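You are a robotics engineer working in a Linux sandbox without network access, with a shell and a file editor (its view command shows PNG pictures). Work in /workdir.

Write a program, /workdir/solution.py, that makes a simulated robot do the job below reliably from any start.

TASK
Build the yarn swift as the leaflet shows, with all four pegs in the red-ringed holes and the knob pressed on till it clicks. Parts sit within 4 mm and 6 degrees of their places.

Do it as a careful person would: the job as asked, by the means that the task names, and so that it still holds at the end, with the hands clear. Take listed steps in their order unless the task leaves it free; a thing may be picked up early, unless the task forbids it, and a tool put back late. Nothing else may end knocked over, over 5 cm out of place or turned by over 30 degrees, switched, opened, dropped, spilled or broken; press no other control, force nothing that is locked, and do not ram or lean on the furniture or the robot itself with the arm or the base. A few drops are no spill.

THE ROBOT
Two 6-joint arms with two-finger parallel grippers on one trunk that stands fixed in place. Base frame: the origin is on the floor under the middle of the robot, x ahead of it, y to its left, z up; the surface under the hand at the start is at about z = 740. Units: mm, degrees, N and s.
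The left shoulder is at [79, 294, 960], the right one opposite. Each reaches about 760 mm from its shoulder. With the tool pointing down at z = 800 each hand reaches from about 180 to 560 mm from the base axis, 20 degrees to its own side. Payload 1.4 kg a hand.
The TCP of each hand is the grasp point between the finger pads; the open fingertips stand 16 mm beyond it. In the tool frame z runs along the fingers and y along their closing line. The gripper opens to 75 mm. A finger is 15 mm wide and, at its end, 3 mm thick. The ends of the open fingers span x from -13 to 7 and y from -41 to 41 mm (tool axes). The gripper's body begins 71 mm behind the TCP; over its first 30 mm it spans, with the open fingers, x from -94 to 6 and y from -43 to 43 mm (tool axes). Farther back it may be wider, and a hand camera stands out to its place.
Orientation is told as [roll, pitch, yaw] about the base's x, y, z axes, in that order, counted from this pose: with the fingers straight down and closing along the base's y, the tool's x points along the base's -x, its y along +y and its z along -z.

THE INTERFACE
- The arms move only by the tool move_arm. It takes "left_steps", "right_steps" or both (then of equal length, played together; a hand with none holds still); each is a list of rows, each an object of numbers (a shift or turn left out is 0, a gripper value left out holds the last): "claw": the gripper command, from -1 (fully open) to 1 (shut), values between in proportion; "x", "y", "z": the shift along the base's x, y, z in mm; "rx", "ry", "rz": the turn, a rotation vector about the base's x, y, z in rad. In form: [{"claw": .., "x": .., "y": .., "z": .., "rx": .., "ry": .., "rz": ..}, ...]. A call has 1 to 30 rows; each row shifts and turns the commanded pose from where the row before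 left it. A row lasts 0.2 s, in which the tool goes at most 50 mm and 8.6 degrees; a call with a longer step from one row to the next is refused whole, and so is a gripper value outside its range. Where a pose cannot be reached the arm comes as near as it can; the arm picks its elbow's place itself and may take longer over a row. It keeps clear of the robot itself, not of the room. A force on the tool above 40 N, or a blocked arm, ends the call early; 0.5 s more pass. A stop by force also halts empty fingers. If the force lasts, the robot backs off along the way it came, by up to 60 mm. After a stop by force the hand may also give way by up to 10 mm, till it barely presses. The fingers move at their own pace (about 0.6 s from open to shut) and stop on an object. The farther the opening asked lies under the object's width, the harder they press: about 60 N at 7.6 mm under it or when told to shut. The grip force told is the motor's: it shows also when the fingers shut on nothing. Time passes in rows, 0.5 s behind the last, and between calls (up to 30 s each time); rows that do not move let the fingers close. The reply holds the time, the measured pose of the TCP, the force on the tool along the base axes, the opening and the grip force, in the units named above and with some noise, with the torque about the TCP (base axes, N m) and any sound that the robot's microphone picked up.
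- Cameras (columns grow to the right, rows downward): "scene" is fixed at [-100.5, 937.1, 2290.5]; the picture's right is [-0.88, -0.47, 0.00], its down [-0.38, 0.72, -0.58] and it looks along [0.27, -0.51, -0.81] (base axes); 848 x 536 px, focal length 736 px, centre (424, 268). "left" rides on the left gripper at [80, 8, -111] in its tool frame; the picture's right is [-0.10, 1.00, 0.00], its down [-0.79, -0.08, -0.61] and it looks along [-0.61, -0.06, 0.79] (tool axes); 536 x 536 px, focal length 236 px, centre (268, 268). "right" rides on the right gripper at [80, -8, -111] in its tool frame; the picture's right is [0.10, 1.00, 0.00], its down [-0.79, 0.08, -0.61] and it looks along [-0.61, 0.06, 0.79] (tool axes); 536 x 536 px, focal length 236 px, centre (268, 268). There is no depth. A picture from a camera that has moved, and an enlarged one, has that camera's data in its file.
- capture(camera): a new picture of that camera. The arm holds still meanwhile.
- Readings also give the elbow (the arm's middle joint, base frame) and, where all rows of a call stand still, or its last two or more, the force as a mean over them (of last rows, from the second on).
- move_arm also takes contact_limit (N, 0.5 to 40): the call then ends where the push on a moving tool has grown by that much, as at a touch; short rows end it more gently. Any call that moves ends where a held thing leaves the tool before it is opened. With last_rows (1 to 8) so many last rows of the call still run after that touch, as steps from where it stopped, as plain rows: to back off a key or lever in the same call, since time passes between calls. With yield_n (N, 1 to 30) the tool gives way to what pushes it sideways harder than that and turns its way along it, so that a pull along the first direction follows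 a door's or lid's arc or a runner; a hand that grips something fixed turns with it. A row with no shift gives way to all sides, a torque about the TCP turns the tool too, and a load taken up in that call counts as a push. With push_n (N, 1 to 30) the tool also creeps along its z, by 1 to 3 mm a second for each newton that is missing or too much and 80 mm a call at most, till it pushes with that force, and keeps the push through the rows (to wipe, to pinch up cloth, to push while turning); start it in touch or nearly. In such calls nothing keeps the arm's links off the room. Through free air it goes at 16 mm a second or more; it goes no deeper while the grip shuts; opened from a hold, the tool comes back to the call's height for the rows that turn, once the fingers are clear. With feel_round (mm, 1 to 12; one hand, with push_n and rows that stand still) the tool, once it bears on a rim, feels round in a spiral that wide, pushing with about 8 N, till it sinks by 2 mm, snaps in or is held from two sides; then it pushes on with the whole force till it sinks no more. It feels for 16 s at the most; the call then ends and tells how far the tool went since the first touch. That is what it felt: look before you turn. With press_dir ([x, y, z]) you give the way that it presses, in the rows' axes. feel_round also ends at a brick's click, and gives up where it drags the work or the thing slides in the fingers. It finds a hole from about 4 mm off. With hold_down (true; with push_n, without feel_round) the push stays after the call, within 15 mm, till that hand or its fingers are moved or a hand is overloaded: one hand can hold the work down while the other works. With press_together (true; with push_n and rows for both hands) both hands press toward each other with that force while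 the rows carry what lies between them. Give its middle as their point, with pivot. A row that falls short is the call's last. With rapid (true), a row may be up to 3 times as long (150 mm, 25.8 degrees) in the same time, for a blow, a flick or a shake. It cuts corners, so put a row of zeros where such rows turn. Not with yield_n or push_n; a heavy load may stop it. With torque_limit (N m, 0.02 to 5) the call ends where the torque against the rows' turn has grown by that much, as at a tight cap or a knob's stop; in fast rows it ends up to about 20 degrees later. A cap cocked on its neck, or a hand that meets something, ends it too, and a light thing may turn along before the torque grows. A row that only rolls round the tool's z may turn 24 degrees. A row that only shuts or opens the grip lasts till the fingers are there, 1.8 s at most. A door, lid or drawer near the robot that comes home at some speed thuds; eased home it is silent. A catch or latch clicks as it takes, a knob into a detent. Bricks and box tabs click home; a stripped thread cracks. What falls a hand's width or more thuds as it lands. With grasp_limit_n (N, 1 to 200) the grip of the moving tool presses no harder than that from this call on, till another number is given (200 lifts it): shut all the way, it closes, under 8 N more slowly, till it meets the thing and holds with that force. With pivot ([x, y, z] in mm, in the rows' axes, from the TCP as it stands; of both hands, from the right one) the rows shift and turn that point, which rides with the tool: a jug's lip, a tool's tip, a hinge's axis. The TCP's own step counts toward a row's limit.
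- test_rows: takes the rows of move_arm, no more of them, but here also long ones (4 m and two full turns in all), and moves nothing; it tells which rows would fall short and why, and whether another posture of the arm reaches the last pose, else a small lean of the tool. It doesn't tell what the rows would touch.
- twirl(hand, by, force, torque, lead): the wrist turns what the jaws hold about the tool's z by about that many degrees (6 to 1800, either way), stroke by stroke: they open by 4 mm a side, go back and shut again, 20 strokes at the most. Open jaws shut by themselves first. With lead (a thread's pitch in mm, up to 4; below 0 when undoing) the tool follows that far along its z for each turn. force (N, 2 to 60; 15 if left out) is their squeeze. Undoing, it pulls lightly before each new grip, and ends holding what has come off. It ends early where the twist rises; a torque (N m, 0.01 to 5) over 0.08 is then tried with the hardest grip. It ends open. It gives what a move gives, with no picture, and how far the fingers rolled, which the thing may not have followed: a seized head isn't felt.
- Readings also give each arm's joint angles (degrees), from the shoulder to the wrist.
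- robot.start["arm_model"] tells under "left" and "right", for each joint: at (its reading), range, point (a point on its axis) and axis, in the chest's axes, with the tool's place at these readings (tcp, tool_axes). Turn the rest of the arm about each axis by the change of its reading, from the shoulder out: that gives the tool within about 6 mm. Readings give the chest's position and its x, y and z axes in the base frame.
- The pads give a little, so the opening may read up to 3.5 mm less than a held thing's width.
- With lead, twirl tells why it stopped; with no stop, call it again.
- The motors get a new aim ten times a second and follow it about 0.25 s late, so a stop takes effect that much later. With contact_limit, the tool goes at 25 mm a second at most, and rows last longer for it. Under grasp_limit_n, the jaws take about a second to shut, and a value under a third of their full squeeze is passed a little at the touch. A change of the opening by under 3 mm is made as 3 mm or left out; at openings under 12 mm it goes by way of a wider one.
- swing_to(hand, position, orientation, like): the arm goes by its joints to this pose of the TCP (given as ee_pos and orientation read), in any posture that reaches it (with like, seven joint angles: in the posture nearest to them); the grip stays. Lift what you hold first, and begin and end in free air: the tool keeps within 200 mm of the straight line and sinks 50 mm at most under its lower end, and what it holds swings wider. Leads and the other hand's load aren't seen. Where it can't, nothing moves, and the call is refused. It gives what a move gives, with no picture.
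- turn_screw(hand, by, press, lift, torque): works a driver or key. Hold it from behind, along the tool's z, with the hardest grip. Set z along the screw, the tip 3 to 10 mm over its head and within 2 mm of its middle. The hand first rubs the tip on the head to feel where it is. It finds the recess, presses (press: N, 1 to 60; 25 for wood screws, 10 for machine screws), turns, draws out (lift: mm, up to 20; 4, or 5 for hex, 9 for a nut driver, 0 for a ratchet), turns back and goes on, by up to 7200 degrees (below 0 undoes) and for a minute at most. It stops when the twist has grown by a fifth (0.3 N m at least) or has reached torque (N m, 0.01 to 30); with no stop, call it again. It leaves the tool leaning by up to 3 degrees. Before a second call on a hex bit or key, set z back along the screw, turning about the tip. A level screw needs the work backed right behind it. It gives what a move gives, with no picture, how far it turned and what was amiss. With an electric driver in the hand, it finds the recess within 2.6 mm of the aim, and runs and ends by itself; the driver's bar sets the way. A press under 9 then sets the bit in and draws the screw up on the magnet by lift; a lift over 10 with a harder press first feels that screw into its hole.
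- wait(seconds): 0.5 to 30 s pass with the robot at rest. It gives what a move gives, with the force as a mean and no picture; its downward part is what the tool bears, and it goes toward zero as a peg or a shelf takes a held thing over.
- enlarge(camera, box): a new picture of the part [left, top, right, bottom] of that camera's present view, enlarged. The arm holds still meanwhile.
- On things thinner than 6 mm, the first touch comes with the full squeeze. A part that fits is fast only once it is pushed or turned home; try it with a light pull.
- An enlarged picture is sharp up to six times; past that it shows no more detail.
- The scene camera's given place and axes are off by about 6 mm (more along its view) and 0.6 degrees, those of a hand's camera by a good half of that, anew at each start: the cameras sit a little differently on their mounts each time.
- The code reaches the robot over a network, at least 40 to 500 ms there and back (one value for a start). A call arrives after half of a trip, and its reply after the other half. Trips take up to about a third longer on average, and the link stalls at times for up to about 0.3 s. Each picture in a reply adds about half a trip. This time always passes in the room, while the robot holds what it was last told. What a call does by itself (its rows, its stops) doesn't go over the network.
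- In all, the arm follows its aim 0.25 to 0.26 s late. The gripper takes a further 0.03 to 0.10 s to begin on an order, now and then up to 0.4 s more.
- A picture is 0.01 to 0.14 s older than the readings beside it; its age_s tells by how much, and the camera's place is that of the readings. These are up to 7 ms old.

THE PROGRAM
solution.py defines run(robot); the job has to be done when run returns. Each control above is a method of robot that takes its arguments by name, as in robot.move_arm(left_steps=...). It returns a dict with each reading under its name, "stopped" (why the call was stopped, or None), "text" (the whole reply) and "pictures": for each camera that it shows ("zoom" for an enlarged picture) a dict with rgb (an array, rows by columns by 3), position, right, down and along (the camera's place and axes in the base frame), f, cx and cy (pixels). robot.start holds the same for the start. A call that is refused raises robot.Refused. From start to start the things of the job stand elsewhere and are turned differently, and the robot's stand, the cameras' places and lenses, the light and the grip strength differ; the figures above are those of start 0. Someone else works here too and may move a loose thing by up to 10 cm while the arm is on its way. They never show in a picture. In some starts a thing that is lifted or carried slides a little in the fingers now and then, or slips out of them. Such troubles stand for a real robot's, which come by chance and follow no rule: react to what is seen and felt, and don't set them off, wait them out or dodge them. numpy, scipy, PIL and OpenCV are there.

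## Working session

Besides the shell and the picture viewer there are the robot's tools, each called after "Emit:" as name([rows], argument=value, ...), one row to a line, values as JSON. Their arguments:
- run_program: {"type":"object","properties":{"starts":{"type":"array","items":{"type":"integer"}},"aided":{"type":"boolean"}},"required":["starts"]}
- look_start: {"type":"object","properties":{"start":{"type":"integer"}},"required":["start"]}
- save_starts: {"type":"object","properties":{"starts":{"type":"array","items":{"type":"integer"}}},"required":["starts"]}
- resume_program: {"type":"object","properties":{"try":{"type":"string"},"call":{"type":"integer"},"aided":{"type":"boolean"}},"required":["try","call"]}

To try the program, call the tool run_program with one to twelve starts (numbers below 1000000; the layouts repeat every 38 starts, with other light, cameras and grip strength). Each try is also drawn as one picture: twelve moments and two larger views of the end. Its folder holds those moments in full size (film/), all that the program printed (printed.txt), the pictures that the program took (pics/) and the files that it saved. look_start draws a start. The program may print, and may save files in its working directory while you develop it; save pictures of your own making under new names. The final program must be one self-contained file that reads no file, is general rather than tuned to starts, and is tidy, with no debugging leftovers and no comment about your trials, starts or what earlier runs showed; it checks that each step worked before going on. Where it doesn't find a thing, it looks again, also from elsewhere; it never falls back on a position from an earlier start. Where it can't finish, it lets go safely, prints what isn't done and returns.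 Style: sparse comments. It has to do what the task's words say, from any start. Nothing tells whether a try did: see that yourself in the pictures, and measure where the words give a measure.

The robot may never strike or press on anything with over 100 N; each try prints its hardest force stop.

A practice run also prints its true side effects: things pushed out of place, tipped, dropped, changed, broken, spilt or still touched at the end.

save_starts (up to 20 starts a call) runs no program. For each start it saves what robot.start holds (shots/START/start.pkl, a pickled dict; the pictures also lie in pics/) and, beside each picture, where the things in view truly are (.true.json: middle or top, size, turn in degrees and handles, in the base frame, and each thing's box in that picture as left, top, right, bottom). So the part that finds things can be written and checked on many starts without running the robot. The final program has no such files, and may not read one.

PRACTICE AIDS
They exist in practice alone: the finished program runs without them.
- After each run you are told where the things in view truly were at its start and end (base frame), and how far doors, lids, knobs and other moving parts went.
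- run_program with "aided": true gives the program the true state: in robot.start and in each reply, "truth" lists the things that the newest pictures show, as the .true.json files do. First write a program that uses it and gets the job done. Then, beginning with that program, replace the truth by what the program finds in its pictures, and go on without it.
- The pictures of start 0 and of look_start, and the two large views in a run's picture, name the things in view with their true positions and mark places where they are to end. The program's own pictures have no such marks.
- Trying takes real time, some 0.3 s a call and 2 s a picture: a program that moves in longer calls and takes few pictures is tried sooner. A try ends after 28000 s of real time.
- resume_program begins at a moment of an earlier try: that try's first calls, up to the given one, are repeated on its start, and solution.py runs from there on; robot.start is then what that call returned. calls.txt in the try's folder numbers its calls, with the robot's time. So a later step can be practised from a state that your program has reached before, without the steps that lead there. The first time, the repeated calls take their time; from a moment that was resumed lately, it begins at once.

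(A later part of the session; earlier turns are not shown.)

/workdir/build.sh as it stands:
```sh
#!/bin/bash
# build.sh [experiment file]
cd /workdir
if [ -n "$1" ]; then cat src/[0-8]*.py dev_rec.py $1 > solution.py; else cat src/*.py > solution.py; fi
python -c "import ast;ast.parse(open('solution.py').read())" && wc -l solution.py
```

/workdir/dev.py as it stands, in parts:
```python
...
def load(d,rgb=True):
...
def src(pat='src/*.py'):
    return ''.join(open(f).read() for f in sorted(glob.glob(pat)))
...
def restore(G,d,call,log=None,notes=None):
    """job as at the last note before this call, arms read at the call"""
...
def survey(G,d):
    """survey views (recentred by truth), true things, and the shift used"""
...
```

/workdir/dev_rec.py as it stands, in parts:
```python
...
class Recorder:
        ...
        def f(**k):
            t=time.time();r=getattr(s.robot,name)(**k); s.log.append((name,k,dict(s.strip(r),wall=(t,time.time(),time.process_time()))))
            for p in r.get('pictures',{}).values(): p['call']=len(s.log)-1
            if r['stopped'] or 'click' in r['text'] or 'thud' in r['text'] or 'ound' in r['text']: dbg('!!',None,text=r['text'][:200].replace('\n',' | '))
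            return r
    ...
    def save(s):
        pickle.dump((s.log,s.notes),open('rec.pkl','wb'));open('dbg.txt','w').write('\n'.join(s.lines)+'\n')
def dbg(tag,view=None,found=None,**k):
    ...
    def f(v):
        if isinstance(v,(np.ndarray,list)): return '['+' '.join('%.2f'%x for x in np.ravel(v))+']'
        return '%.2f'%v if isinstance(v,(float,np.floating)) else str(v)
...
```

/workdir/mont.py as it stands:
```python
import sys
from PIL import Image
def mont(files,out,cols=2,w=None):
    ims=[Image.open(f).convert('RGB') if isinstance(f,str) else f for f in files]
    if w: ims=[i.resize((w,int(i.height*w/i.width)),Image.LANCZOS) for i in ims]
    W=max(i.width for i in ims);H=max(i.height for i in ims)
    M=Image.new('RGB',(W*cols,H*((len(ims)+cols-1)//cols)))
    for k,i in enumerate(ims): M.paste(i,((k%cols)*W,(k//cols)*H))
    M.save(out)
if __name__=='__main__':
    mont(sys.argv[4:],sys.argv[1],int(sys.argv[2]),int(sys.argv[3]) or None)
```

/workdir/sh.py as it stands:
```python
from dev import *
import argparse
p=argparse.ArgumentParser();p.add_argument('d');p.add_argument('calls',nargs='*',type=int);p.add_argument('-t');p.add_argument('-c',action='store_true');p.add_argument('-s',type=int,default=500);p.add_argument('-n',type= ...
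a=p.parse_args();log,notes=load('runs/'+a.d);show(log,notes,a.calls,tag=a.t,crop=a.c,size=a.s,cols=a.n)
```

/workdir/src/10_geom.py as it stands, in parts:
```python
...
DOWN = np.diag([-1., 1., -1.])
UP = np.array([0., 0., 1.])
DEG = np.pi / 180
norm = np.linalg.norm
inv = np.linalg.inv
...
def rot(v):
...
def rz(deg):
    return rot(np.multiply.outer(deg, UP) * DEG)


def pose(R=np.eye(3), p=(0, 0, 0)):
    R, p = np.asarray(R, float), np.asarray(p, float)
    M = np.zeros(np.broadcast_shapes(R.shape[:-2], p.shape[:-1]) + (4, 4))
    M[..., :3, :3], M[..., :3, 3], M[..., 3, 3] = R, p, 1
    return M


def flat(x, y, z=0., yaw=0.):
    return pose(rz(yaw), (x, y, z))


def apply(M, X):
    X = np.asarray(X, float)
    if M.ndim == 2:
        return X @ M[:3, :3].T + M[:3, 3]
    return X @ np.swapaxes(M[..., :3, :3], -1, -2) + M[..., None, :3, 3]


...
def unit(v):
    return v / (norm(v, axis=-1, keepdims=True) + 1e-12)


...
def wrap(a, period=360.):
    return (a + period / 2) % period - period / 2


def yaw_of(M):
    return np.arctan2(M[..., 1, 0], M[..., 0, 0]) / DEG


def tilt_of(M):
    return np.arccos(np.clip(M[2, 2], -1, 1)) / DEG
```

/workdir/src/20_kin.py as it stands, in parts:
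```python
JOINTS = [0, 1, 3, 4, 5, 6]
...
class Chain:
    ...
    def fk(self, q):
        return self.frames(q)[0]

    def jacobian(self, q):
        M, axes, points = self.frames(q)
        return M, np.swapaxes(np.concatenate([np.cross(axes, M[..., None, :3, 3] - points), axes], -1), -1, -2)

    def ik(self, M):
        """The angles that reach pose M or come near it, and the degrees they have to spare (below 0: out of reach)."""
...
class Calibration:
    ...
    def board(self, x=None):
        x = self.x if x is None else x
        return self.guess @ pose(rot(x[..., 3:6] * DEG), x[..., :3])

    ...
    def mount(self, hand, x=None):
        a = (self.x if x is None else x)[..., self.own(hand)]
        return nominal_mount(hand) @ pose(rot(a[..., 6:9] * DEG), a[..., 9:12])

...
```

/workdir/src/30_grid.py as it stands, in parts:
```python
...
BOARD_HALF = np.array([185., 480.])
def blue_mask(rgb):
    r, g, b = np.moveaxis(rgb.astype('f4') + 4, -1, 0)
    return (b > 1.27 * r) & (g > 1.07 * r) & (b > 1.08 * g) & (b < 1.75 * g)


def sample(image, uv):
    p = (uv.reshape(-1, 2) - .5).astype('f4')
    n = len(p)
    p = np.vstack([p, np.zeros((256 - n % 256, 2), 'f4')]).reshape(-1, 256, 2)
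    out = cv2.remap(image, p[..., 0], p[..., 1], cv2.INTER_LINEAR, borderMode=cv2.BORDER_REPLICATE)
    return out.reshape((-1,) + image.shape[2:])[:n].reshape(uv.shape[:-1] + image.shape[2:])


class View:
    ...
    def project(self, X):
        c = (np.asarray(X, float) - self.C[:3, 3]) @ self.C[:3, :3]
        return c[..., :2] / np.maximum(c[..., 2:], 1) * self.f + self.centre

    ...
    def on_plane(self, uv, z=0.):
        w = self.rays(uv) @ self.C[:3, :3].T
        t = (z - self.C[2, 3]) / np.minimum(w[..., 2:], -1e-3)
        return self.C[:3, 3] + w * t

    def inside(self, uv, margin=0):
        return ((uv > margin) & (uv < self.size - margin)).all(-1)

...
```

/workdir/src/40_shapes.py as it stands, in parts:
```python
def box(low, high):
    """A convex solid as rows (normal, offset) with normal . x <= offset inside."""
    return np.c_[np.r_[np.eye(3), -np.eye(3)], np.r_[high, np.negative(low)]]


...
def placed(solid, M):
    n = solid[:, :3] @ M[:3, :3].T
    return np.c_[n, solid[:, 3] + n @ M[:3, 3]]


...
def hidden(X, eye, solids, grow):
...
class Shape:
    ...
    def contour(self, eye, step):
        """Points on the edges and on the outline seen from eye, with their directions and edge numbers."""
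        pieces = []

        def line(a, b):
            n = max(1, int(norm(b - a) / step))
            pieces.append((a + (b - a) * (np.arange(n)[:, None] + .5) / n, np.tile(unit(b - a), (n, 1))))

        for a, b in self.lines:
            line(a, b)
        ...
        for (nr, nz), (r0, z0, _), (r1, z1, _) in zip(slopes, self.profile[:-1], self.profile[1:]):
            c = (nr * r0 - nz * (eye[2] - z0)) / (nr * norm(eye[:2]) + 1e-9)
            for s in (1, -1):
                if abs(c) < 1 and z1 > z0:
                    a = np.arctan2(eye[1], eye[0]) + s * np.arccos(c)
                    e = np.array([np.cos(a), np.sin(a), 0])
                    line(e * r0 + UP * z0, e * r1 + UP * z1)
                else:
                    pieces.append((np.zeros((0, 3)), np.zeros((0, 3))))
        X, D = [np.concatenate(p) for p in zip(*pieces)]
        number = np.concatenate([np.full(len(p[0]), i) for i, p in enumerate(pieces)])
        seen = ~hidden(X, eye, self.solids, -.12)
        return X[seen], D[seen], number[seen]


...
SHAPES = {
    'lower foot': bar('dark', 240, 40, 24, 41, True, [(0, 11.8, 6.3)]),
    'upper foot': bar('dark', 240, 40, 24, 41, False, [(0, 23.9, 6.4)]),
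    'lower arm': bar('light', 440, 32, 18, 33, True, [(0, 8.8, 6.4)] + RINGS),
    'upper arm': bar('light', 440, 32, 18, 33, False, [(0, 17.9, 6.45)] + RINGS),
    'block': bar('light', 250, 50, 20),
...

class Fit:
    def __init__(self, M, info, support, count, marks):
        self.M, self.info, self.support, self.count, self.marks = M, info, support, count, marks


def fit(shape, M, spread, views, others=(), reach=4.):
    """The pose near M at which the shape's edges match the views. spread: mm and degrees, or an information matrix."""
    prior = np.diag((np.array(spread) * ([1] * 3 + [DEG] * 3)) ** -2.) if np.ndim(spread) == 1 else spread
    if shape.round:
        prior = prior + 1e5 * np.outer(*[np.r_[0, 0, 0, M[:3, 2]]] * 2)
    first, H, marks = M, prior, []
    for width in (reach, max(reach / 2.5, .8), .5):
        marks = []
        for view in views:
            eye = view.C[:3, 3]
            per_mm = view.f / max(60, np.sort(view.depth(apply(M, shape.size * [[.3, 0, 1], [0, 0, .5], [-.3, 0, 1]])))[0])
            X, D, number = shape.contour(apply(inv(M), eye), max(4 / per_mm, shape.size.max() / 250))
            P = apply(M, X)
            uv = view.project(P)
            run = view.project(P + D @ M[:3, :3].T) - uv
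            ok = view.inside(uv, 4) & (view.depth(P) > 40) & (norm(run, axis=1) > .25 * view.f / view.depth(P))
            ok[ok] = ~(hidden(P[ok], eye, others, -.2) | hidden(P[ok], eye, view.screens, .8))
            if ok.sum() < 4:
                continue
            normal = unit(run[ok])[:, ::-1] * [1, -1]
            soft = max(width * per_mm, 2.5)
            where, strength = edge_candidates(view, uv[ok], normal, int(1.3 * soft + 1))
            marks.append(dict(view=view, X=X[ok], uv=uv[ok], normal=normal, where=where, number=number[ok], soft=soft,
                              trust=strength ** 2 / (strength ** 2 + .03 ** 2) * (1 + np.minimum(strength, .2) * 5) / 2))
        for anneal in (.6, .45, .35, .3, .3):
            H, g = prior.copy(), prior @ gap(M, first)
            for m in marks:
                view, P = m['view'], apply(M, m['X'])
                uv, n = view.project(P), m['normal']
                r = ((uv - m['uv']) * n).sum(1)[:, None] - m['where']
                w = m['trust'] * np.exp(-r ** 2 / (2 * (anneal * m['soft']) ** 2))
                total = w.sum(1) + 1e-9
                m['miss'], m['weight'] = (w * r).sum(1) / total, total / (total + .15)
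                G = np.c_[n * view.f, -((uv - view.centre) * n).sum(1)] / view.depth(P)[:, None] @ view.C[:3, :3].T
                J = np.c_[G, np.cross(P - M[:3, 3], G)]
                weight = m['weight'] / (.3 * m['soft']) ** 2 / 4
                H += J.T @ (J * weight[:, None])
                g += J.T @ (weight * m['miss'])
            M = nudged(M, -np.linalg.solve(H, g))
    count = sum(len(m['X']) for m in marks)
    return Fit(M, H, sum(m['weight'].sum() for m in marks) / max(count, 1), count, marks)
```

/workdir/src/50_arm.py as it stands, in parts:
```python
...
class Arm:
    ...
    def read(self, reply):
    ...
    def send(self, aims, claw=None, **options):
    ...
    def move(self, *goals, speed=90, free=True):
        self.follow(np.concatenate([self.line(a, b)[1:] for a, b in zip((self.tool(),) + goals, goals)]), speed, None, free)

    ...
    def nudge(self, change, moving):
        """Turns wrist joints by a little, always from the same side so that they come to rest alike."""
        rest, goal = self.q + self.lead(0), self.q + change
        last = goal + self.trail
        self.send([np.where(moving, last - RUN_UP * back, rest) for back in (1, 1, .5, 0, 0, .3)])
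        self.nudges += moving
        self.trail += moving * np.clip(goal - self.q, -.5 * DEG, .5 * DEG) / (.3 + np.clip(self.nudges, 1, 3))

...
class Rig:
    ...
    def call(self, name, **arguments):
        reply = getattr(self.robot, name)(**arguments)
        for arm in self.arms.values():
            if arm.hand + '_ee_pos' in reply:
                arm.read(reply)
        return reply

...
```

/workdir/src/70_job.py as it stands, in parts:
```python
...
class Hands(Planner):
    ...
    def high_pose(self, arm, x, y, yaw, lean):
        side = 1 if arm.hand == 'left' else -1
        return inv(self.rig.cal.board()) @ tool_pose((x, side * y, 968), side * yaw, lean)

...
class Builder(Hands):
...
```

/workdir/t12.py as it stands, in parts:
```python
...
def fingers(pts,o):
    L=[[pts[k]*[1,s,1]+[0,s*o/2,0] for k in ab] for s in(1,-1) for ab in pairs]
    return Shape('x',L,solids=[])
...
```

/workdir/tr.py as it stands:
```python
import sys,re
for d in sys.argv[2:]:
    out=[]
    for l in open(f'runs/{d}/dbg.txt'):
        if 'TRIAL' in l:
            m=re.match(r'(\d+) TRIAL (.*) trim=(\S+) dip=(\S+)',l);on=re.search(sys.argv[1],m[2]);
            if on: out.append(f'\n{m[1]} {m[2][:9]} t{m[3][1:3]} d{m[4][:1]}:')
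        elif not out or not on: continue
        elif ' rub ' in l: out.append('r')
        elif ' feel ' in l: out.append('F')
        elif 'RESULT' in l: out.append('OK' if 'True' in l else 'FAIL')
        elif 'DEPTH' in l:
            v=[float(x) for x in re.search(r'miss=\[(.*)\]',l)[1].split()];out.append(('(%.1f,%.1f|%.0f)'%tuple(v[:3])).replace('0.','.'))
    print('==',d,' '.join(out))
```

```bash
cd /workdir && cat > ex7.py <<'E'
def run(robot):
    robot=Recorder(robot)
    np.set_printoptions(precision=2,suppress=True,linewidth=150)
    try:
        job=robot.job=Builder(Rig(robot,flat(430,20,746)));rig=job.rig
        a=rig.arms['left']
        def swing(q,show=False):
            M=a.chain.fk(q);like=np.zeros(7);like[JOINTS]=q/DEG;t=robot.log[-1][2]['time'];q0=a.q
            r=rig.call('swing_to',hand='left',position=M[:3,3].tolist(),orientation=Rotation.from_matrix(M[:3,:3]@DOWN).as_euler('xyz',degrees=True).tolist(),like=like.tolist())
            a.aim=q
            print('swing dt %.1f'%(r['time']-t),'moved',(a.q-q0)/DEG,'cmd-q',(q-a.q)/DEG,np.array(r['left_contact_force']),r['stopped'])
            if show: print(r['text'][:150].replace('\n','|'),'...',r['text'][-200:].replace('\n','|'))
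        def band():
            out=[]
            for s in (1,-1):
                q0=a.aim.copy()
                a.send([q0+s*3*DEG*k for k in (.2,.4,.6,.8,1,1)]);out.append((a.aim-a.q)/DEG)
            print('  band centre',np.mean(out,0),'half',(out[0]-out[1])/2)
        a.move(job.high_pose(a,420,100,-20,12),speed=200)
        band();swing(a.aim,True);band();swing(a.aim);band()
        for k in range(3):
            for i in range(6): a.move(job.high_pose(a,*[(330,430,15,0),(520,300,-10,25),(500,-40,-40,25)][i%3]),speed=200)
            a.move(job.high_pose(a,420,100,-20,12),speed=200)
            band();swing(a.aim);band()
        for i in range(25): a.nudge(np.zeros(6),np.array([0,0,0,1,1,0])>0)
        band();swing(a.aim);band()
        for d in (.5,1,3,-3): swing(a.q+d*DEG)
        band()
    except Exception as e:
        print(traceback.format_exc()[-400:])
    finally:
        robot.save()
E
./build.sh ex7.py
```

```text
1526 solution.py
```

Emit:
run_program(starts=[1])

```text
start 1: the program ran to its end; ended at 182 s after 81 calls; force stops 0; side effects: none; picture: runs/014_start1/film.png
truly, at the start (base frame, mm): lower swift foot middle [533.0, 19.0, 758.0], turned -112.0 degrees; upper swift foot middle [382.0, 385.0, 758.0], turned -86.0 degrees; swift spindle middle [451.0, -280.0, 795.0], turned -90.0 degrees; swift riser middle [379.0, 173.0, 761.0], turned -113.0 degrees; bearing ring middle [248.0, 249.0, 750.0], turned 99.0 degrees; lower swift arm middle [301.0, 268.0, 755.0], turned -90.0 degrees; upper swift arm middle [287.0, -297.0, 755.0], turned 80.0 degrees; swift peg middle [451.0, -180.0, 805.0], turned -90.0 degrees; swift peg middle [451.0, -230.0, 805.0], turned -90.0 degrees; swift peg middle [451.0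, -330.0, 805.0], turned -90.0 degrees; swift peg middle [451.0, -380.0, 805.0], turned -90.0 degrees; swift knob middle [487.0, 188.0, 757.0], turned 97.0 degrees; peg block middle [451.0, -280.0, 756.0], turned -90.0 degrees; blue project board middle [431.0, 30.0, 743.0], turned -90.0 degrees
truly, at the end (base frame, mm): lower swift foot middle [533.0, 19.0, 758.0], turned -112.0 degrees; upper swift foot middle [382.0, 385.0, 758.0], turned -86.0 degrees; swift spindle middle [451.0, -280.0, 795.0], turned -90.0 degrees; swift riser middle [379.0, 173.0, 761.0], turned -113.0 degrees; bearing ring middle [248.0, 249.0, 750.0], turned 99.0 degrees; lower swift arm middle [301.0, 268.0, 755.0], turned -90.0 degrees; upper swift arm middle [287.0, -297.0, 755.0], turned 80.0 degrees; swift peg middle [451.0, -180.0, 805.0], turned -90.0 degrees; swift peg middle [451.0, -230.0, 805.0], turned -90.0 degrees; swift peg middle [451.0, -330.0, 805.0], turned -90.0 degrees; swift peg middle [451.0, -380.0, 805.0], turned -90.0 degrees; swift knob middle [487.0, 188.0, 757.0], turned 97.0 degrees; blue project board middle [431.0, 30.0, 743.0], turned -90.0 degrees; peg block middle [451.0, -280.0, 756.0], turned -90.0 degrees; swift leaflet middle [766.0, 55.0, 873.0], turned -88.0 degrees
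04 -0.03 -0.21 -0.2 ] cmd-q [-0.35 -1.84 -0.41 -1.09 -0.46 -0.33] [-0.1  0.  -2.6] None
time: 7.4|left_ee_pos: [420.4, 99.8, 953.0]|left_orientation: [0.3, -9.6, -20.3]|left_contact_force: [-0.1, 0.0, -2.6]|left_wrist_torque: [0.04, 0.06, ... .0|right_joint angles: [16.4, 13.8, 0.0, 91.7, 74.4, 89.4, 16.3]|right_elbow: [140.0, -275.8, 1215.9]|chest position: [0.2, -0.2, 959.9]|chest axes: [[1.0, 0.0, 0.0], [0.0, 1.0, 0.0], [0.0, 0.0, 1.0]]
  band centre [ 0.03 -0.35  0.19 -0.39  0.12 -0.06] half [0.45 1.15 1.17 0.66 0.64 0.61]
swing dt 1.0 moved [-0.09  0.01 -0.11 -0.01 -0.06 -0.14] cmd-q [-0.33 -1.51 -0.87 -1.04 -0.46 -0.53] [-1.6 -1.  -2.8] None
  band centre [ 0.05 -0.12 -0.03 -0.22  0.11 -0.04] half [0.44 1.51 0.59 0.9  0.64 0.65]
  band centre [-0.04 -0.12 -0.22  0.05  0.02 -0.07] half [0.45 1.24 0.87 0.73 0.62 0.75]
swing dt 1.0 moved [-0.01 -0.02  0.   -0.09 -0.   -0.06] cmd-q [-0.48 -1.35 -1.1  -0.6  -0.6  -0.76] [-0.1 -0.4 -1.3] None
  band centre [-0.08 -0.29  0.15 -0.27 -0.02 -0.06] half [0.4  1.05 1.29 0.49 0.63 0.7 ]
  band centre [ 0.06 -0.1  -0.16 -0.14  0.13  0.04] half [0.35 1.39 0.85 0.8  0.77 0.65]
swing dt 1.0 moved [-0.04 -0.05 -0.09 -0.19 -0.21 -0.12] cmd-q [-0.25 -1.44 -0.92 -0.75 -0.43 -0.5 ] [ 0.2 -0.7 -2.2] None
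  band centre [ 0.03 -0.02 -0.56  0.06 -0.13 -0.01] half [0.43 1.41 0.86 0.7  0.61 0.71]
  band centre [ 0.12 -0.39  0.17 -0.26  0.16  0.03] half [0.35 1.51 0.57 0.91 0.65 0.65]
swing dt 1.0 moved [-0.01 -0.1   0.01  0.   -0.1  -0.06] cmd-q [-0.22 -1.79 -0.41 -1.18 -0.39 -0.56] [ 0.3 -1.2 -2.2] None
  band centre [-0.02 -0.26 -0.06 -0.15  0.09  0.01] half [0.28 1.5  0.56 0.86 0.62 0.56]
  band centre [ 0.32 -0.34 -0.02  0.06 -0.01  0.33] half [0.47 1.44 0.77 0.89 0.65 0.55]
swing dt 1.0 moved [ 0.03  0.02 -0.08  0.02 -0.15  0.01] cmd-q [-0.18 -1.79 -0.72 -0.85 -0.52 -0.23] [-0.9 -0.2 -2.2] None
  band centre [ 0.03 -0.29  0.18 -0.16  0.05  0.04] half [0.31 1.26 0.88 0.61 0.49 0.41]
swing dt 1.1 moved [ 0.32  0.01  0.08  0.06  0.09 -0.03] cmd-q [0.18 0.49 0.42 0.44 0.41 0.53] [-1.7  2.1 -0.2] None
swing dt 1.0 moved [0.55 0.06 0.06 0.33 0.23 0.28] cmd-q [0.45 0.94 0.94 0.67 0.77 0.72] [-0.3 -0.2  2.2] None
swing dt 1.0 moved [2.66 2.17 1.98 2.2  1.91 1.92] cmd-q [0.34 0.83 1.02 0.8  1.09 1.08] [-1.2  0.6  1.5] None
swing dt 1.1 moved [-2.68 -1.18 -1.64 -1.73 -1.91 -1.82] cmd-q [-0.32 -1.82 -1.36 -1.27 -1.09 -1.18] [ 1.5 -0.1 -1.6] None
  band centre [ 0.12 -0.1  -0.36 -0.01  0.01  0.06] half [0.27 1.37 0.63 0.89 0.5  0.55]
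```

```bash
cd /workdir
cat > t42.py <<'E'
from dev import *
G={};exec(src()+open('dev_rec.py').read(),G);globals().update({k:v for k,v in G.items() if k not in('load','pic','src')})
rows=[]
for d in ['013_start%d'%k for k in (1,3,5,6,7,11)]:
    log,notes=load('runs/'+d);j=restore(G,d,len(log)-1,log,notes);prev=None
    for n in notes:
        if not n['tag'].startswith('held') or n['view'][2] is None: continue
        h=[h for h,s in n['state'][3].items() if s[4]][0];a=j.rig.arms[h];q=n['state'][3][h][0]
        link=a.chain.ik(j.rig.cal.board()@n['view'][1]@inv(j.rig.cal.mount(h)))[0]
        between=[m for m in notes if prev and prev[0]<=m['call']<n['call']]
        tr=[m for m in between if m['tag']=='trim']
        if prev and tr and prev[1]==h:
            T=j.rig.cal.board()@n['view'][1]@inv(a.eye);J=a.chain.jacobian(link)[1][:3]
            e=link-q-prev[3];dx=J@e;out=unit((T[:3,3]-a.chain.point[0])*[1,1,0])
            rows.append(np.r_[e/DEG,(q-prev[2])/DEG,dx@out,dx@np.cross(UP,out),dx[2],prev[4],h=='left'])
        prev=(n['call'],h,q,link-q,bool(tr))
R=np.array(rows);print(len(R))
for name,m in (('first',R[:,15]==0),('later',R[:,15]==1)):
    m=m&(R[:,16]==1);print(name,m.sum(),'mean',R[m,:6].mean(0),'sd',R[m,:6].std(0),'rad,tan,z',R[m,12:15].mean(0),R[m,12:15].std(0))
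m=(R[:,15]==1)&(R[:,16]==1);print(R[m][:22,[0,4,6,7,9,10,12,13]])
E
python t42.py
```

```text
107
first 31 mean [ 0.01  0.03  0.    0.03 -0.04  0.02] sd [0.19 0.09 0.11 0.11 0.09 0.07] rad,tan,z [-0.17 -0.16 -0.18] [0.6  1.49 0.92]
later 33 mean [-0.01  0.01 -0.   -0.01  0.   -0.01] sd [0.1  0.05 0.11 0.09 0.06 0.04] rad,tan,z [ 0.02  0.12 -0.09] [0.34 0.82 0.3 ]
[[ 0.06  0.1  -0.04  0.02 -0.21  0.3   0.08 -0.23]
 [-0.03 -0.05  0.03 -0.01  0.3   0.02 -0.08  0.1 ]
 [ 0.04  0.06  0.   -0.08 -2.12 -0.41 -0.16 -0.21]
 [ 0.01  0.    0.01  0.01  1.4  -0.   -0.15 -0.06]
 [-0.07 -0.01  0.08  0.05 -0.15 -0.15  0.17  0.59]
 [-0.07 -0.07  0.04  0.02 -0.19  0.46  0.05  0.35]
 [-0.13  0.02  0.11  0.04  0.46 -0.41 -0.11  1.18]
 [-0.06 -0.04  0.06 -0.01 -0.13  0.48 -0.62  0.4 ]
 [-0.02 -0.03  0.04  1.02 -1.92  0.33  0.01  0.09]
 [ 0.14  0.06 -0.17 -0.45  0.21  0.6   0.78 -1.03]
 [-0.18 -0.04  0.45 -1.81 -3.15  0.38  0.07  1.31]
 [-0.08  0.04  0.14  0.27  0.18  1.14 -0.67  0.85]
 [ 0.01  0.03  0.29 -0.15 -1.67  0.21  0.22 -0.04]
 [ 0.21 -0.1  -0.52  0.8   0.47 -1.19 -0.18 -1.84]
 [-0.19  0.03 -0.1  -0.1  -0.75 -0.17  0.34  1.48]
 [ 0.13  0.04 -0.05 -3.58 -3.66 -0.42  1.21 -1.07]
 [ 0.06 -0.06 -0.08  0.06 -0.03 -0.11 -0.31 -0.72]
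 [ 0.    0.05  0.01  0.02 -1.51  0.48  0.09  0.13]
 [-0.08 -0.    0.08  0.02  0.04 -0.46  0.19  0.63]
 [ 0.09  0.04 -0.11  0.   -0.02 -0.29 -0.04 -0.59]
 [-0.08  0.01  0.05  0.07  0.04  0.21  0.02  0.62]
 [-0.14  0.01  0.11 -0.06 -0.09  0.47  0.27  1.26]]
```

```bash
cd /workdir && python - <<'E'
s=open('src/40_shapes.py').read()
s=s.replace('''class Fit:
    def __init__(self, M, info, support, count, marks):
        self.M, self.info, self.support, self.count, self.marks = M, info, support, count, marks
''','''class Fit:
    """A fitted pose. Its support is the share of the edges that were seen, lengthwise and crosswise ones counting alike."""

    def __init__(self, M, marks):
        self.M, self.marks = M, marks
        weight, lengthwise = [np.concatenate([[]] + [m[key] for m in marks]) for key in ('weight', 'lengthwise')]
        groups = [g for g in (weight[lengthwise > 0], weight[lengthwise == 0]) if len(g) >= 12]
        self.count, self.support = len(weight), np.mean([g.mean() for g in groups] or [0])
''')
s=s.replace('''    count = sum(len(m['X']) for m in marks)
    return Fit(M, H, sum(m['weight'].sum() for m in marks) / max(count, 1), count, marks)
''','''    return Fit(M, marks)
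''')
s=s.replace("number=number[ok], soft=soft,","soft=soft,\n                              lengthwise=(np.abs(D[ok, 0]) > .7) & (not shape.round),")
s=s.replace("X, D, number = shape.contour","X, D = shape.contour")
s=s.replace('''        number = np.concatenate([np.full(len(p[0]), i) for i, p in enumerate(pieces)])
''','').replace("return X[seen], D[seen], number[seen]","return X[seen], D[seen]").replace("with their directions and edge numbers.","with their directions.")
s=s.replace('''                else:
                    pieces.append((np.zeros((0, 3)), np.zeros((0, 3))))
''','')
s=s.replace("    first, H, marks = M, prior, []\n","    first = M\n")
open('src/40_shapes.py','w').write(s)
E
cat > src/45_find.py <<'E'


# log red/green, log blue/green and log brightness, all against the board's, and their spreads
COLOURS = {'board': ((0, 0, 0), (.1, .08, .5)), 'grey': ((.33, -.32, .2), (.06, .06, 1)),
           'dark': ((.57, -.48, -.35), (.09, .08, .28)), 'light': ((.55, -.64, .25), (.07, .08, .28)),
           'brass': ((.58, -1.2, .15), (.1, .2, .45)), 'red': ((1.2, -.17, -.45), (.25, .13, .45))}
TWINS = {'lower foot': 'upper foot', 'upper foot': 'lower foot', 'lower arm': 'upper arm', 'upper arm': 'lower arm'}
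CELL = 3.
CELLS = np.stack(np.meshgrid(np.arange(-420, 421, CELL), np.arange(-750, 751, CELL), 0., indexing='ij'), -1)[:, :, 0]
TABLE_Z = -6.
LEVEL = np.array([2, 2, .12, .1, .1, 2.])
FREE = np.array([2, 2, 2, 3, 3, 2.])


def ground(xy):
    return 0. if (np.abs(xy[:2]) < BOARD_HALF).all() else TABLE_Z


def colour_shares(rgb):
    tones = np.log(cv2.GaussianBlur(rgb.astype('f4'), (0, 0), 1) + 6)
    r, g, b = np.moveaxis(tones - np.median(tones[blue_mask(rgb)], 0), -1, 0)
    traits = np.stack([r - g, b - g, g], -1)
    likely = np.stack([(1 + (((traits - mean) / spread) ** 2).sum(-1) / 6) ** -4.5 for mean, spread in COLOURS.values()], -1)
    shares = likely / (likely.sum(-1, keepdims=True) + 1e-4)
    return dict(zip(COLOURS, np.moveaxis(shares, -1, 0).astype('f4')))


def outside(size, X):
    """How far points in a part's frame lie outside its footprint."""
    if size[0] == size[1]:
        return norm(X[..., :2], axis=-1) - size[0] / 2
    return (np.abs(X[..., :2]) - size[:2] / 2).max(-1)


class Survey:
    """Finds things by their colours in maps made from several views, and makes sure of them by their edges."""

    def __init__(self, views, walls=()):
        self.views, self.shares, self.open = views, [colour_shares(view.rgb) for view in views], []
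        for view in views:
            uv = np.stack(np.meshgrid(*[np.arange(2., n, 4) for n in view.size]), -1)
            covered = hidden(view.on_plane(uv).reshape(-1, 3), view.C[:3, 3], view.screens + list(walls), 2)
            self.open.append(cv2.resize(1 - covered.reshape(uv.shape[:2]).astype('f4'), tuple(view.size)))

    def map(self, mix, z):
        """From -1 to 1: how far all views agree on this mix of colours at height z; 0 where none sees it."""
        X, total, weights = CELLS + UP * z, 0, 1e-6
        for view, shares, clear in zip(self.views, self.shares, self.open):
            uv, depth = view.project(X), view.depth(X)
            weight = (view.inside(uv, 2) & (depth > 60) & (sample(clear, uv) > .9)) * (300 / norm(X - view.C[:3, 3], axis=-1)) ** 3
            total = total + weight * np.log(sample(sum(shares[c] * k for c, k in mix.items()), uv) + .15)
            weights = weights + weight
        return ((np.exp(total / weights) - .65) * 2 * np.minimum(weights / .1, 1)).astype('f4')

    def board_middle(self):
        evidence = self.map({'board': 1}, 0) - self.map({'grey': 1}, 0)
        middles = [np.array([x, y, 0.]) for x in range(-150, 151, 50) for y in range(-250, 251, 50)]
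        return max(middles, key=lambda m: evidence[outside(2 * BOARD_HALF, CELLS - m) < 0].sum())

    def candidates(self, colour, size, things, count):
        mix = {colour: 1, **{'dark': {'light': .6}, 'light': {'dark': .5}}.get(colour, {})}
        evidence = self.map(mix, min(size[2], 18) if colour == 'red' else size[2])
        for name, M in things.items():
            evidence[outside(SHAPES[name].size, apply(inv(M), CELLS)) < 3] = -.5
        steps = np.arange(-size[0] // 2 // CELL - 5, size[0] // 2 // CELL + 6) * CELL
        patch = np.stack(np.meshgrid(steps - steps.mean(), steps - steps.mean(), 0., indexing='ij'), -1)[:, :, 0]
        best, turns = np.full(evidence.shape, -9.), np.zeros(evidence.shape)
        for turn in [0] if size[0] == size[1] else np.arange(0, 180, 900 / size[0]):
            d = outside(size, patch @ rz(turn))
            body, rim = d < -1, (d > 2) & (d < 12)
            score = cv2.filter2D(evidence, -1, (body / body.sum() - .6 * rim / rim.sum()).astype('f4'), borderType=cv2.BORDER_CONSTANT)
            turns[score > best], best = turn, np.maximum(best, score)
        best[outside(2 * BOARD_HALF, CELLS) > 100] = -9
        for _ in range(count):
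            k = np.unravel_index(best.argmax(), best.shape)
            if best[k] < .1:
                return
            yield flat(*CELLS[k][:2], ground(CELLS[k]), turns[k])
            best[norm(CELLS - CELLS[k], axis=-1) < 20 + size[0] / 6] = -9

    def settled(self, name, M, others):
        """The best fit near M of a part that lies flat or, over the board's edge, aslant."""
        shape = SHAPES[name]
        starts = [M] + [M @ flat(d, 0) for d in (-9, 9) if not shape.round]
        found = max((fit(shape, start, LEVEL * [3, 3, 1, 1, 1, 1], self.views, others, 5) for start in starts), key=lambda f: f.support)
        if outside(2 * BOARD_HALF, M[:3, 3]) > -15 or found.support < .6:
            aslant = fit(shape, found.M, [4, 4, 4, 10, 10, 2], self.views, others, 5)
            if aslant.support > found.support + .05:
                return aslant
        return found

    def find(self, name, things):
        """The part's pose among the other things, or None."""
        shape, best = SHAPES[name], (.42, None)
        others = [placed(s, M) for n, M in things.items() for s in SHAPES[n].solids]
        for M in self.candidates(shape.colour, shape.size, things, 3):
            found = self.settled(name, M, others)
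            score = found.support
            if name in TWINS and TWINS[name] not in things and score > best[0]:
                score -= 3 * max(self.settled(TWINS[name], M, others).support - score, 0)
            dbg('candidate ' + name, None, at=found.M[:3, 3], yaw=yaw_of(found.M), sup=found.support, score=score)
            if score > best[0] and found.count > 30:
                best = score, found.M
        return best[1]
E
sed -i '/^LEVEL = /d;/^FREE = /d' src/70_job.py
cat > t43.py <<'E'
from dev import *
G={};exec(src()+open('dev_rec.py').read(),G);globals().update({k:v for k,v in G.items() if k not in('load','pic','src')})
L=[];G['dbg']=lambda t,v=None,f=None,**k:L.append((t,k))
for d in sys.argv[1:]:
    j,views,mid=survey(G,d);t0=time.time()
    lf=pose(rot([0,29*DEG,0]),(205,0,-6))
    S=Survey(views,[placed(box((0,-230,0),(10,270,310)),lf)]);things={};out=['%s'%S.board_middle()[:2]]
    for n in ('block','lower arm','upper arm','lower foot','upper foot','riser','ring','knob'):
        L.clear();M=S.find(n,things)
        sc=sorted([k['score'] for _,k in L])[::-1]+[0,0]
        if M is None: out.append('%s NONE %.2f'%(n,sc[0]));continue
        things[n]=M;e=norm((M-j.things[n])[:2,3]);a=0 if SHAPES[n].round else wrap(yaw_of(M)-yaw_of(j.things[n]),180)
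        out.append('%d/%d'%(sc[0]*100,sc[1]*100)+(' !%s %.0f %.0f'%(n,e,a) if e>2.5 or abs(a)>1.5 else '')+(' t%.0f'%tilt_of(M) if tilt_of(M)>1 else ''))
    print(d,'%.0fs'%(time.time()-t0),' '.join(out))
E
export OMP_NUM_THREADS=1; python t43.py 013_start{1,2,3,4,5,6} & python t43.py 013_start{7,8,10,11,12,14}; wait
```

```text
013_start7 16s [0. 0.] 72/32 78/65 75/43 77/41 78/45 71/10 79/15 78/35
013_start8 15s [0. 0.] 74/48 80/74 80/45 81/43 79/51 72/5 81/29 81/34
013_start10 15s [0. 0.] 79/34 78/61 79/56 lower foot NONE 0.37 78/51 74/36 78/14 79/35
013_start11 13s [0. 0.] 79/48 81/64 79/45 80/35 79/45 75/3 82/17 t4 81/35
013_start12 16s [0. 0.] 71/34 76/52 75/42 79/42 80/44 73/10 77/24 75/24
013_start14 17s [0. 0.] 79/31 74/68 75/46 77/38 76/42 68/3 76/1 81/35
013_start1 16s [0. 0.] 72/44 79/76 79/41 78/42 79/44 73/13 72/15 80/44
013_start2 16s [0. 0.] 75/35 80/63 80/55 80/38 81/43 74/22 77/25 81/29
013_start3 13s [0. 0.] 78/44 77/45 80/45 80/62 80/47 73/34 79/15 78/21
013_start4 16s [0. 0.] 78/42 75/74 80/40 78/40 80/45 69/18 !riser 3 0 79/21 78/32
013_start5 17s [0. 0.] 72/28 77/68 77/43 79/60 79/42 75/19 78/20 80/26
013_start6 17s [0. 0.] 75/44 !block 3 0 80/61 !lower arm 3 -0 80/41 !upper arm 3 -0 78/36 80/43 !upper foot 3 -1 73/19 !riser 4 0 78/17 79/35
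```

```bash
cd /workdir && python - <<'E'
s=open('src/45_find.py').read()
s=s.replace('''                score -= 3 * max(self.settled(TWINS[name], M, others).support - score, 0)
''','''                twin = fit(SHAPES[TWINS[name]], found.M, LEVEL, self.views, others, 2)
                dbg('twin', None, own=found.at_middle(), twin=twin.at_middle(), score=0)
                score -= 3 * max(twin.at_middle() - found.at_middle(), 0)
''')
open('src/45_find.py','w').write(s)
s=open('src/40_shapes.py').read()
s=s.replace('''for g in groups] or [0])
''','''for g in groups] or [0])

    def at_middle(self):
        weights = [m['weight'][(np.abs(m['X'][:, 0]) < 24) & ~m['lengthwise']] for m in self.marks]
        return np.concatenate([[0]] + weights).mean()
''')
open('src/40_shapes.py','w').write(s)
s=open('t43.py').read()
s=s.replace("        if M is None:","        if n in ('lower arm','lower foot'): out.append(str([(int(k['own']*100),int(k['twin']*100)) for t,k in L if t=='twin']).replace(' ',''))\n        if M is None: print(n,j.things[n][:3,3],yaw_of(j.things[n]),L)\n        if M is None:")
open('t43.py','w').write(s)
E
export OMP_NUM_THREADS=1; python t43.py 013_start{1,4,8} & python t43.py 013_start{10,14,5}; wait; python sh.py 013_start10 4 6 8 10 13 15 17 19 -n 4 -s 370 -t none
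```

```text
013_start1 13s [0. 0.] 72/44 [(78,50)] 79/76 79/41 [(20,67),(72,35)] 78/42 79/44 73/13 72/15 80/44
013_start4 15s [0. 0.] 78/42 [(72,44)] 75/74 80/40 [(15,72),(78,45)] 78/40 80/45 69/18 !riser 3 0 79/21 78/32
013_start8 13s [0. 0.] 74/48 [(70,48)] 80/74 80/45 [(29,75),(77,40)] 81/43 79/51 72/5 81/29 81/34
lower foot [-42.  32.   0.] 79.99999999998349 [('twin', {'own': np.float64(0.28509675219344466), 'twin': np.float64(0.6711449727904375), 'score': 0}), ('candidate lower foot', {'at': array([-54.69, 310.38,   0.02]), 'yaw': np.float64(89.90559650015862), 'sup': np.float64(0.6228523742418094), 'score': np.float64(-0.5352922875491691)}), ('twin', {'own': np.float64(0.22382784601256883), 'twin': np.float64(0.3639927235904448), 'score': 0}), ('candidate lower foot', {'at': array([-54.66, 362.01,   0.04]), 'yaw': np.float64(89.82187554684225), 'sup': np.float64(0.4815110402188148), 'score': np.float64(0.06101640748518683)}), ('twin', {'own': np.float64(0.2532411570458619), 'twin': np.float64(0.45872796066994775), 'score': 0}), ('candidate lower foot', {'at': array([-54.46, 261.53,  -0.  ]), 'yaw': np.float64(90.0668521534634), 'sup': np.float64(0.4321846451370481), 'score': np.float64(-0.18427576573520948)})]
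013_start10 14s [0. 0.] 79/34 [(33,78),(69,51)] 78/54 79/56 [(28,67),(22,36),(25,45)] lower foot NONE 0.06 78/51 74/36 78/14 79/35
013_start14 16s [0. 0.] 79/31 [(68,36)] 74/68 75/46 [(15,71),(68,32)] 77/38 76/42 68/3 76/1 81/35
013_start5 13s [0. 0.] 72/28 [(80,51)] 77/68 77/43 [(73,38)] 79/60 79/42 75/19 78/20 80/26
```

View /workdir/pics/a.png

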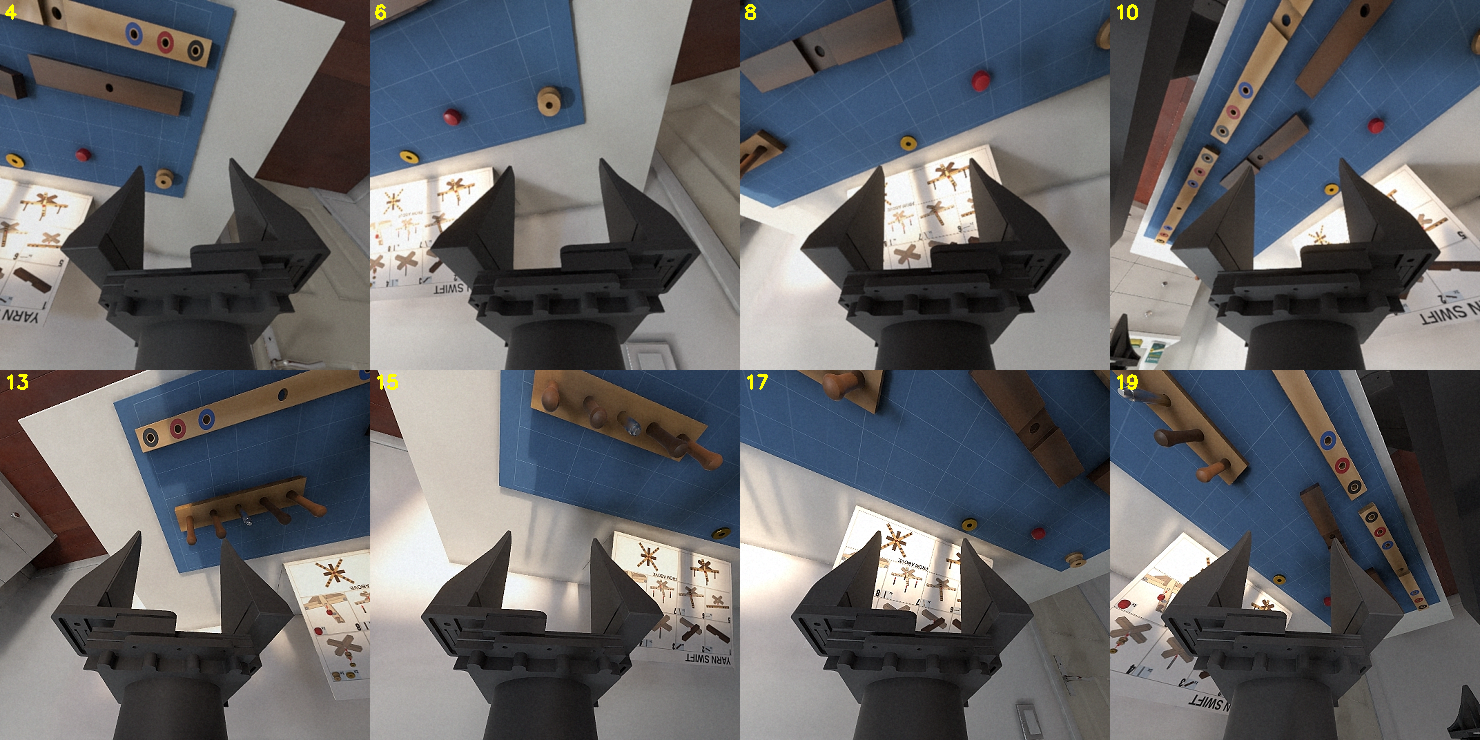

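```bash
cd /workdir && python - <<'E'
s=open('src/45_find.py').read()
s=s.replace("{'dark': {'light': .6}, 'light': {'dark': .5}}","{'dark': {'light': .6, 'grey': .6}, 'light': {'dark': .5, 'grey': .3}}")
s=s.replace('''            yield flat(*CELLS[k][:2], ground(CELLS[k]), turns[k])
            best[norm(CELLS - CELLS[k], axis=-1) < 20 + size[0] / 6] = -9
''','''            M = flat(*CELLS[k][:2], ground(CELLS[k]), turns[k])
            yield M
            best[outside(size, apply(inv(M), CELLS)) < 4] = -9
''')
open('src/45_find.py','w').write(s)
E
export OMP_NUM_THREADS=1; python t43.py 013_start10; python tr.py 'upper arm|lower arm|ring|riser' 013_start{1,3,5,6,7} 012_start{3,5}| cut -c1-150
```

```text
013_start10 12s [0. 0.] 79/32 [(33,78),(69,51)] 78/51 79/51 [(28,67),(69,62)] 76/30 78/54 74/4 78/14 79/35
== 013_start1 
322 riser t d2: (2.2,-.8|58) r (-3.8,1.2|51) (.2,.3|-0) OK 
334 riser t d0: (-1.3,-.5|49) (-.5,-.3|0) OK 
357 ring t d2: (-1.0,1.1|20) (-.8,1.0|0) OK 
367 ring t d0: (-4.4,-.7|29) r (4.1,-2.4|26) (-2.4,.6|1) OK 
379 ring t d2: (-3.1,-2.1|29) r (.8,.6|29) r (-2.1,-3.0|27) r (.3,3.9|17) (-.8,1.2|0) OK 
407 lower arm t d2: (-.3,.5|15) (.0,.6|0) OK 
417 lower arm t d0: (.9,-.6|16) (-.0,.6|0) OK 
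441 upper arm t d2: (-2.6,-2.2|18) r (-2.1,-2.1|17) r (-2.0,.1|16) r (4.5,-1.2|13) (1.4,-.5|12) r (-3.2,1.3|9) (-.8,.1|9) r (1.5,-1.0|3) (.0,-.6|-0) O
465 upper arm t.5 d0: (-.5,-.3|9) (-.4,-.3|9) r (-.3,-.3|9) r (-.3,-.2|9) r (-.1,.5|8) r (-.5,-.3|9) r (-.5,-.1|8) FAIL 
492 upper arm t.5 d2: (-.8,-.2|18) r (2.5,2.3|15) r (-4.6,-2.6|19) r (-1.9,-1.2|17) r (2.5,.9|13) (1.2,1.4|12) r (-1.3,-2.1|11) FAIL 
532 upper arm t.5 d2: (-1.4,-2.0|14) (-1.3,-2.0|12) r (-.5,-.6|11) r (1.4,1.4|10) r (-.4,-1.7|10) r (-.1,.4|3) (.3,-.8|1) OK
== 013_start3 
== 013_start5 
264 riser t d2: (-2.1,-1.7|48) (.1,.2|-0) OK 
274 riser t d0: (3.7,2.5|61) r (-5.2,-3.6|52) (-.7,.0|-0) OK 
302 ring t d2: (3.7,-3.5|38) r (-4.8,1.7|26) (-3.7,3.2|2) OK 
314 ring t d0: (-3.1,1.9|16) (-4.6,3.0|2) (-4.4,2.9|2) r (1.1,-1.9|2) OK 
328 ring t d2: (-3.2,2.5|16) (-2.4,.7|0) OK 
356 lower arm t d2: (3.3,1.9|21) r (.1,.4|21) r (1.4,-.1|21) r (-3.4,3.1|21) r (4.2,-2.0|12) (.6,-1.9|0) OK 
374 lower arm t d0: (-.8,-1.6|11) (-.3,-.7|0) OK 
396 upper arm t d2: (.5,.2|10) (.5,-.1|9) r (.1,.6|10) r (.4,.5|8) r (.3,.5|8) r (.6,.8|9) r (-1.3,-.5|5) (-.1,-.5|0) OK 
418 upper arm t.5 d0: (-.8,-1.0|9) (-.8,-1.1|9) r (-.8,-1.0|9) r (-.6,-.7|9) r (2.4,1.8|8) r (1.7,2.0|9) r (-.0,.5|9) FAIL 
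455 upper arm t.5 d2: (-.6,.3|9) (-.3,.3|9) r (-.4,-.5|1) OK
== 013_start6 
286 riser t d2: (-.1,-.1|51) (.5,-.6|-0) OK 
296 riser t d0: (.7,.2|51) (.2,.1|-0) OK 
321 ring t d2: (-3.8,2.8|15) (-1.2,1.3|0) OK 
331 ring t d0: (-1.1,.9|21) (-3.1,2.4|2) OK 
341 ring t d2: (.1,.5|21) (-1.8,1.2|1) OK 
363 lower arm t d2: (-5.0,3.1|23) r (4.7,-1.5|19) (2.0,-.1|16) (-.9,1.1|1) OK 
377 lower arm t d0: (.6,.2|13) (.3,.2|1) OK 
401 upper arm t d2: (-2.0,-1.1|17) r (2.3,2.1|18) r (2.5,2.7|21) r (-4.0,-4.4|20) r (3.7,4.5|19) r (-2.7,-4.5|13) (-.1,-1.2|11) FAIL 
421 upper arm t.5 d0: (.6,-.1|11) (.8,-.9|8) (.6,-.6|8) r (.5,.2|9) r (.0,-.4|9) r (.9,.1|9) r (.8,-.2|9) r (.7,-.1|9) FAIL 
463 upper arm t.5 d2: (.8,-.3|12) (.7,-.6|9) (.7,-.6|9) r (1.0,-.7|8) r (1.0,-.6|8) r (1.0,-.5|8) r (.0,-.4|4) (-.0,-.3|-0) OK
== 013_start7 
353 riser t d2: (1.3,-2.5|46) (.7,-2.1|-1) OK 
363 riser t d0: (14.7,-15.3|63) r (2.0,-1.0|51) (1.6,-2.2|-0) OK 
387 ring t d2: (1.1,1.1|24) (-.2,-.7|3) (-1.0,-1.3|3) r (2.9,-.0|3) r (-4.6,.2|-1) OK 
403 ring t d0: (-1.5,-.7|21) (-.9,-1.2|-5) OK 
413 ring t d2: (1.1,-2.2|28) r (-6.8,1.7|13) (-.5,-2.6|-2) OK 
438 lower arm t d2: (-1.3,2.6|10) (-2.7,3.9|-8) OK 
448 lower arm t d0: (.3,1.1|12) (-.9,2.0|-4) OK
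== 012_start3 
== 012_start5 
```

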